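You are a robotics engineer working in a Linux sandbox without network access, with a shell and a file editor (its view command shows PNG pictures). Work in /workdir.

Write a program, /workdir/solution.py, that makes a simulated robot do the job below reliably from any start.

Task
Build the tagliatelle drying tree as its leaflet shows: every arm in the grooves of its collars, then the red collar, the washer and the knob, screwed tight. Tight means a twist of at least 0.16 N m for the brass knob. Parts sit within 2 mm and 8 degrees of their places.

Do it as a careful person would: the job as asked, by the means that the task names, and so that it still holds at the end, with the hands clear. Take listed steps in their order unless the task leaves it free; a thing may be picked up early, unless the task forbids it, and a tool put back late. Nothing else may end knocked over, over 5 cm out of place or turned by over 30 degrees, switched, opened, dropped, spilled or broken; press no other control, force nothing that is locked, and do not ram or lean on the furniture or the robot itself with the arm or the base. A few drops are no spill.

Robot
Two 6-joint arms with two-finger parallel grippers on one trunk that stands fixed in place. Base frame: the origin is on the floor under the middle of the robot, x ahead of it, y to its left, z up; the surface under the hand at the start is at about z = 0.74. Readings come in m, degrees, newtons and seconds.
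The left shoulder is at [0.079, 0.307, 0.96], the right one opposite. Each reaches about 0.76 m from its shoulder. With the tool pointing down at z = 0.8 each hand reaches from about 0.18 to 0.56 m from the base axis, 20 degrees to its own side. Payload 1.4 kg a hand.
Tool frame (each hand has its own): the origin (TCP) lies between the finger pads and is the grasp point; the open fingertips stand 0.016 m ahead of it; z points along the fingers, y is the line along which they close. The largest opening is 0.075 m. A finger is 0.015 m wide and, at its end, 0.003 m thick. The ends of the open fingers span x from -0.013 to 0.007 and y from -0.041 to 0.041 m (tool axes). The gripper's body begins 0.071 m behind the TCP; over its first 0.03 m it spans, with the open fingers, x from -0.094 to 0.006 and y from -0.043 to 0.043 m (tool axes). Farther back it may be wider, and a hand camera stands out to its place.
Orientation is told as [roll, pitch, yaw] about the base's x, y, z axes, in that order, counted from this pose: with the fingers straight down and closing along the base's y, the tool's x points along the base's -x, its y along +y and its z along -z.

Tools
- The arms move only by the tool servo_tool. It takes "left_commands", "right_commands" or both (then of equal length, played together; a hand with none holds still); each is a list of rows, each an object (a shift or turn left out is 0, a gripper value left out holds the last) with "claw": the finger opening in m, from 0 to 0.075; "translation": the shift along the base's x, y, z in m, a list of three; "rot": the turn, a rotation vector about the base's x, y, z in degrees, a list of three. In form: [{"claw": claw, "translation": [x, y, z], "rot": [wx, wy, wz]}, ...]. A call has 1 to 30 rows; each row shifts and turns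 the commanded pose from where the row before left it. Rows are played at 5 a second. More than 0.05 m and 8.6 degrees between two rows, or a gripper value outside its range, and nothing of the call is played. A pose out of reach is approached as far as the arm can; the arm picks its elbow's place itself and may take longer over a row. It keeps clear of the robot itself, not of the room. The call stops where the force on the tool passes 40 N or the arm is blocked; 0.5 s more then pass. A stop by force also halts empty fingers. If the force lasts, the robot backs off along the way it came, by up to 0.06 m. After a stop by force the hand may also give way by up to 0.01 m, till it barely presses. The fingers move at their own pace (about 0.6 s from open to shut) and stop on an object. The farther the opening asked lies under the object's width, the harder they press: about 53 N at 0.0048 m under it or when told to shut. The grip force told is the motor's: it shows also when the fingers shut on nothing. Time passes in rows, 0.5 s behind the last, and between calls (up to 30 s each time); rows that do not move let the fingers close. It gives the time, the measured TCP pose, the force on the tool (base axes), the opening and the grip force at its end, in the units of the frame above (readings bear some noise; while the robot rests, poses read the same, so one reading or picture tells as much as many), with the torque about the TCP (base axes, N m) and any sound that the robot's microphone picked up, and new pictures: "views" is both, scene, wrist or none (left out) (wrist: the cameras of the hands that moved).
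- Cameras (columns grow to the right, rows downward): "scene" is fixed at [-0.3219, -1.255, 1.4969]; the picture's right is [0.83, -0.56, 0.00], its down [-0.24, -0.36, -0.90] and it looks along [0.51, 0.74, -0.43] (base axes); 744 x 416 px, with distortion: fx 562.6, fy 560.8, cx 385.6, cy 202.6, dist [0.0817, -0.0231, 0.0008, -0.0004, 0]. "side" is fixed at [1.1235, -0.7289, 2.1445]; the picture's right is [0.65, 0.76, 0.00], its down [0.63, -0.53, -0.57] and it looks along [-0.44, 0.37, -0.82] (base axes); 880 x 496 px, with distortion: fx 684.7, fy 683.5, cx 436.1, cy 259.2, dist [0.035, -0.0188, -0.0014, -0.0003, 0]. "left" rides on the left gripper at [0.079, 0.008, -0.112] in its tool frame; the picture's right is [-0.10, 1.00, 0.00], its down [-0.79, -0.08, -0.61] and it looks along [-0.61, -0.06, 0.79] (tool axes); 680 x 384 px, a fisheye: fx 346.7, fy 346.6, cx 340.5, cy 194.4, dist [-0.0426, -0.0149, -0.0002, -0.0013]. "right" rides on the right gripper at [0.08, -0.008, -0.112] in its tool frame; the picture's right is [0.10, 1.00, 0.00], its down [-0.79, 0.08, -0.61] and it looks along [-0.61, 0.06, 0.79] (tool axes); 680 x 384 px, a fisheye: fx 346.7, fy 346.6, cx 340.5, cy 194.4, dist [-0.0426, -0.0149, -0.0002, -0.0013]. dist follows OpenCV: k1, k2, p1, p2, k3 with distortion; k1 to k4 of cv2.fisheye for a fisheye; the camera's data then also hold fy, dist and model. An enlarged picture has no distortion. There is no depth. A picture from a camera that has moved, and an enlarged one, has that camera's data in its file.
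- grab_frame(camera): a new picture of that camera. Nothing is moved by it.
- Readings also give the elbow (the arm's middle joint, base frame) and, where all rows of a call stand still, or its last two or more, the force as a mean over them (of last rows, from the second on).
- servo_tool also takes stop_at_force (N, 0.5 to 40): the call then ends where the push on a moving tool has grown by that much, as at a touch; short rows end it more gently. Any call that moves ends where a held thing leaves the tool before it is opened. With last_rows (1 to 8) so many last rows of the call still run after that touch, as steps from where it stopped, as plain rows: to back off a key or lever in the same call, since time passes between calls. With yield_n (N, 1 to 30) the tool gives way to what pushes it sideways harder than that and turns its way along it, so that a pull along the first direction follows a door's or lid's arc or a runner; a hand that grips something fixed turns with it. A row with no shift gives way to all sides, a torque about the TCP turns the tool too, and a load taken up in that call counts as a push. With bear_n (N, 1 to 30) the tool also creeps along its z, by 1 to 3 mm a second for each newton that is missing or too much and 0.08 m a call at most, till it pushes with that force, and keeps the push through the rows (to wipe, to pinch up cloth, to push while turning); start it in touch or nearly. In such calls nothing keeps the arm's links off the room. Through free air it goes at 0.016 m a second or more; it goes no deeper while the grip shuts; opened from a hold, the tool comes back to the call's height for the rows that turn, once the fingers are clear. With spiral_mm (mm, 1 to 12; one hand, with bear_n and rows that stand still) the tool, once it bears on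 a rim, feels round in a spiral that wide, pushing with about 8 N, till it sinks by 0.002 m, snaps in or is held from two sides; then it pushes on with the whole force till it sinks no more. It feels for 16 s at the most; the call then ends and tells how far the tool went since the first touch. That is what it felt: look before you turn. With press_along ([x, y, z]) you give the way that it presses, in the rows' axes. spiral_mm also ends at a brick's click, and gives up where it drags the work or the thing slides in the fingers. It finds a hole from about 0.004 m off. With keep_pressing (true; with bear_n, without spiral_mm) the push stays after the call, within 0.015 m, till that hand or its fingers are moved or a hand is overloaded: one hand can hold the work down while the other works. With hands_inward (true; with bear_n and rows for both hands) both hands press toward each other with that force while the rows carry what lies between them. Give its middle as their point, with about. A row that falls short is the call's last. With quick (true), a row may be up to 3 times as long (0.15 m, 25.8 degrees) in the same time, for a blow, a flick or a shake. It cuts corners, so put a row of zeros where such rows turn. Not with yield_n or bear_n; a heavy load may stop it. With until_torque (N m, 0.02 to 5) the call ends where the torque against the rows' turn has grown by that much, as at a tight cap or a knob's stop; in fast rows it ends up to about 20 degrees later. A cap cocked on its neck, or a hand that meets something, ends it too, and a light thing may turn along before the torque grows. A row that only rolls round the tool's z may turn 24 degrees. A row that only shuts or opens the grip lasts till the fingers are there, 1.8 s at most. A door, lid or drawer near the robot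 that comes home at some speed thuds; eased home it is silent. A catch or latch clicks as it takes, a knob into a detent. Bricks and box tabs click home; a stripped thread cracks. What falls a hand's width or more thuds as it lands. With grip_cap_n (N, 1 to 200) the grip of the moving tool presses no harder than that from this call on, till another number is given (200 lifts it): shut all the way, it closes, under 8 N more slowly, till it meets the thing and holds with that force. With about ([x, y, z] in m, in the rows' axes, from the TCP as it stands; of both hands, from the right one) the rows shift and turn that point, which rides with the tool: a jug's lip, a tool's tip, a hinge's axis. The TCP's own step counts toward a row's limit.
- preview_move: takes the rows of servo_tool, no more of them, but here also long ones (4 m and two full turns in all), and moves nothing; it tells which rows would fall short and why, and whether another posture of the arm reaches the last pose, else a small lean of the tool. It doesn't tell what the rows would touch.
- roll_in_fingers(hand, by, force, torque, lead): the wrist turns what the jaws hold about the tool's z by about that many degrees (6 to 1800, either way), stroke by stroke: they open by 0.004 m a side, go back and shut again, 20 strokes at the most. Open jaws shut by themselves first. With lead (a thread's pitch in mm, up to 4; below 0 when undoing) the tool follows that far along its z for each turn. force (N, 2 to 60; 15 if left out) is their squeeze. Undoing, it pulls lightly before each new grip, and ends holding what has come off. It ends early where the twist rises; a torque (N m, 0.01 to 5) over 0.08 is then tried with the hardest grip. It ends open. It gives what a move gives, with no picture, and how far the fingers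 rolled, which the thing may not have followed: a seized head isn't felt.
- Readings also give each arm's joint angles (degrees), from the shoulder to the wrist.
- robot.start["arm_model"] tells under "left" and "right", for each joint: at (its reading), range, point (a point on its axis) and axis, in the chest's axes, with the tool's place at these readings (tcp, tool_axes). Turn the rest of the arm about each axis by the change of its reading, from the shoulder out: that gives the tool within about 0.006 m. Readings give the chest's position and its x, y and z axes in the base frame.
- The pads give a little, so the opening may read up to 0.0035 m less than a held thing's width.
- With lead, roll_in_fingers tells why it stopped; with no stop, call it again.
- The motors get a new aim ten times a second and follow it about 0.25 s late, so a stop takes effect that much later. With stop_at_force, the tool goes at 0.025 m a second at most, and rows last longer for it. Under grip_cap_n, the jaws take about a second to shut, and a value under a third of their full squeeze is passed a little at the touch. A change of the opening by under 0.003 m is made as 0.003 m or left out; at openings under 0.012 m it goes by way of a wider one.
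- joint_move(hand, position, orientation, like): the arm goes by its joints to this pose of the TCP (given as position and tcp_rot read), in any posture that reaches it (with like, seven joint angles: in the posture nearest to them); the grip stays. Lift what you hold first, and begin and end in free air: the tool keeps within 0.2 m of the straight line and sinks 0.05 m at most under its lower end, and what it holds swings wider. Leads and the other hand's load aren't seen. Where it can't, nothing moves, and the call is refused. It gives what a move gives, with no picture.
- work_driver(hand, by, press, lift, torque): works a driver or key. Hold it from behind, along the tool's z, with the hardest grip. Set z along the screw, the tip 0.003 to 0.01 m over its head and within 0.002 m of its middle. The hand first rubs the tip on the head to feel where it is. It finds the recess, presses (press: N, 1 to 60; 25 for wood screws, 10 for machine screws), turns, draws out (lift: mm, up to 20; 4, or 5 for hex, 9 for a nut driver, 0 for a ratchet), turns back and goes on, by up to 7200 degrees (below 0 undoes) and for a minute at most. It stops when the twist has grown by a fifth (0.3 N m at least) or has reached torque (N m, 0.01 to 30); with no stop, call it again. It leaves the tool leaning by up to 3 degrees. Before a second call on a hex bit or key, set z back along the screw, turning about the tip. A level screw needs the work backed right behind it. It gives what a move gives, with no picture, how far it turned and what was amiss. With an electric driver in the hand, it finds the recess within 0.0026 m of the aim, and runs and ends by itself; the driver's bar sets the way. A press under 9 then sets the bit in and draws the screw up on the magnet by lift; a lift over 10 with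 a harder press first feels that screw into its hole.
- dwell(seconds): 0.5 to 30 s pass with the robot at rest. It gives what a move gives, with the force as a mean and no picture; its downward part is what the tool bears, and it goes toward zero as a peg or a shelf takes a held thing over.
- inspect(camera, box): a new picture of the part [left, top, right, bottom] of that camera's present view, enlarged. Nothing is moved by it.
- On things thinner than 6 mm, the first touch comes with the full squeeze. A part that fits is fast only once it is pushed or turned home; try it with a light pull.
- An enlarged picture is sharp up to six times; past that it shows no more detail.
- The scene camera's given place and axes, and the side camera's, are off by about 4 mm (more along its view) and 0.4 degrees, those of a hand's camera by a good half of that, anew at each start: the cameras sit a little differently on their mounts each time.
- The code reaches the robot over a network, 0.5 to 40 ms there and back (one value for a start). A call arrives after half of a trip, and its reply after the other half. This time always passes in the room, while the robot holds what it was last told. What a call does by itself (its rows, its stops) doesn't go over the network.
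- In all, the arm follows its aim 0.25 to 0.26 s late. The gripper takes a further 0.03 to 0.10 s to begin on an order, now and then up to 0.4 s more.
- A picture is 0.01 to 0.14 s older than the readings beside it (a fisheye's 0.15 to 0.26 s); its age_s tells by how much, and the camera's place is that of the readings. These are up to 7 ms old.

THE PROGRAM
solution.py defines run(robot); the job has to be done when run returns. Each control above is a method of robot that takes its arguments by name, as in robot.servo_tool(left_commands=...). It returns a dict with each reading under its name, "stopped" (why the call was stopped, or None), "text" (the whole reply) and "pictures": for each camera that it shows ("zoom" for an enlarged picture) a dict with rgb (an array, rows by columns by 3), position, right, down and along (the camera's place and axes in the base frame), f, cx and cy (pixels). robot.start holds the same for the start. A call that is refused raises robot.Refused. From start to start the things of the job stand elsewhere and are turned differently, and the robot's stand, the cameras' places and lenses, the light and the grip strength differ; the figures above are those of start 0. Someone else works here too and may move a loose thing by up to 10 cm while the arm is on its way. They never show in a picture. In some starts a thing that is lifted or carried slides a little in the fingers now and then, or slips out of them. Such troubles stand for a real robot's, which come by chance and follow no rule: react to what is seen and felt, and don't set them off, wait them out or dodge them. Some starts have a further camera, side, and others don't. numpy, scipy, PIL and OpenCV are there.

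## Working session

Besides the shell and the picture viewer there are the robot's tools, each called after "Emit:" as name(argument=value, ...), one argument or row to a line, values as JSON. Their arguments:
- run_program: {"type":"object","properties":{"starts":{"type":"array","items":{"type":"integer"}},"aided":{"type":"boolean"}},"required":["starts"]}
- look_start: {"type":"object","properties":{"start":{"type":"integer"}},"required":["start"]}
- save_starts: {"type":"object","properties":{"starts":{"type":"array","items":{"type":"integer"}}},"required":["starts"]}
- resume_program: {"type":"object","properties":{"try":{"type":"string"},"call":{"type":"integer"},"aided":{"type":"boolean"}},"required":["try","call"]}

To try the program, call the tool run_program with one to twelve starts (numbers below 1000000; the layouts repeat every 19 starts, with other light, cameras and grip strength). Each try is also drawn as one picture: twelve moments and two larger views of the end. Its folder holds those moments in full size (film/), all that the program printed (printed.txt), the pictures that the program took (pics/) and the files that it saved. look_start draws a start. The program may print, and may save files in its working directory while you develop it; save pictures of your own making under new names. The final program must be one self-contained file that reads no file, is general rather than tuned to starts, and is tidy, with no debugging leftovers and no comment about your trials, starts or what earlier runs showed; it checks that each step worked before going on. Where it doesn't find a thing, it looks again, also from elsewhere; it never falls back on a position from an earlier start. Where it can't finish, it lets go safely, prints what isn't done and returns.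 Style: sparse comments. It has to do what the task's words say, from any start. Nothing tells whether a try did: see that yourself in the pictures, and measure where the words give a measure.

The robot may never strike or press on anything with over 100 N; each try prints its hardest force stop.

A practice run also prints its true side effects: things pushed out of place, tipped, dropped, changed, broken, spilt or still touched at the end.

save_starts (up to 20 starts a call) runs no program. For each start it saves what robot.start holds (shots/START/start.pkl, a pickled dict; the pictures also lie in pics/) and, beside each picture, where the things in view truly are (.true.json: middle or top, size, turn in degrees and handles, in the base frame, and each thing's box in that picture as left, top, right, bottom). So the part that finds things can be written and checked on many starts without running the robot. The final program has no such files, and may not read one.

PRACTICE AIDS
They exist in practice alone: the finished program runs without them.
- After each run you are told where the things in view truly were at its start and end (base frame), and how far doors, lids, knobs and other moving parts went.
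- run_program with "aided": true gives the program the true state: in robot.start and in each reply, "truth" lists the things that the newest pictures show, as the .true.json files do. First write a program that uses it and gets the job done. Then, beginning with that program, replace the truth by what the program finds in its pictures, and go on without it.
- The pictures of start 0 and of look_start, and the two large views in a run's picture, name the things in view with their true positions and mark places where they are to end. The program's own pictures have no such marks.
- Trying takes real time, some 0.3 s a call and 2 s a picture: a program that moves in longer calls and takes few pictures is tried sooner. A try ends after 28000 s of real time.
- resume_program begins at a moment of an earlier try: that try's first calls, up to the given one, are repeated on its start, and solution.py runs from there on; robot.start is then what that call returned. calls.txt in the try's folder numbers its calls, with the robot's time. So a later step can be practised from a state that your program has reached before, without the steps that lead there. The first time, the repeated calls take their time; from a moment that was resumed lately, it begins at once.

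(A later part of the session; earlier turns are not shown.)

View /workdir/w/m4.png

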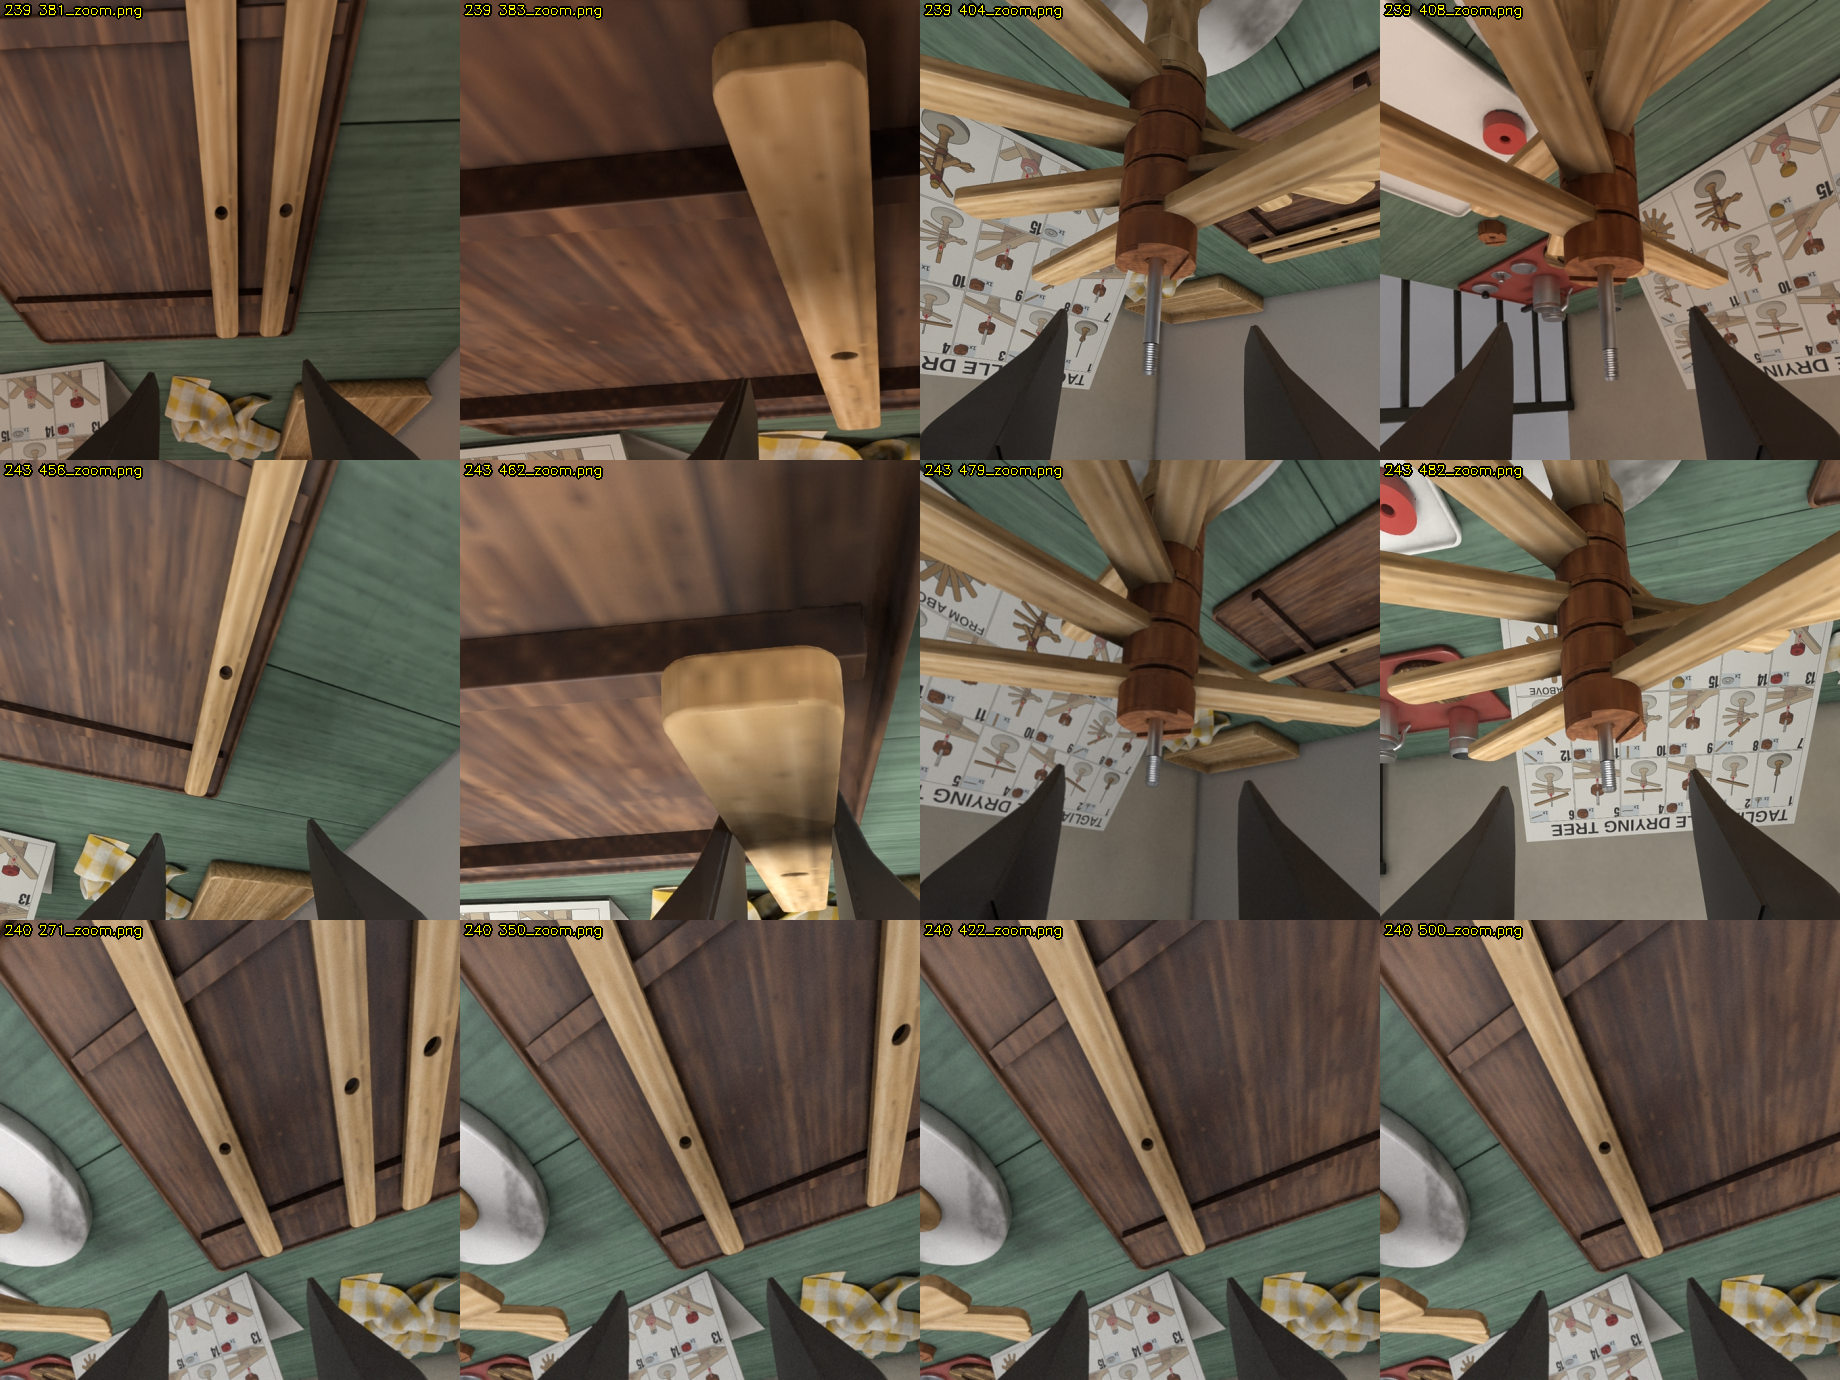

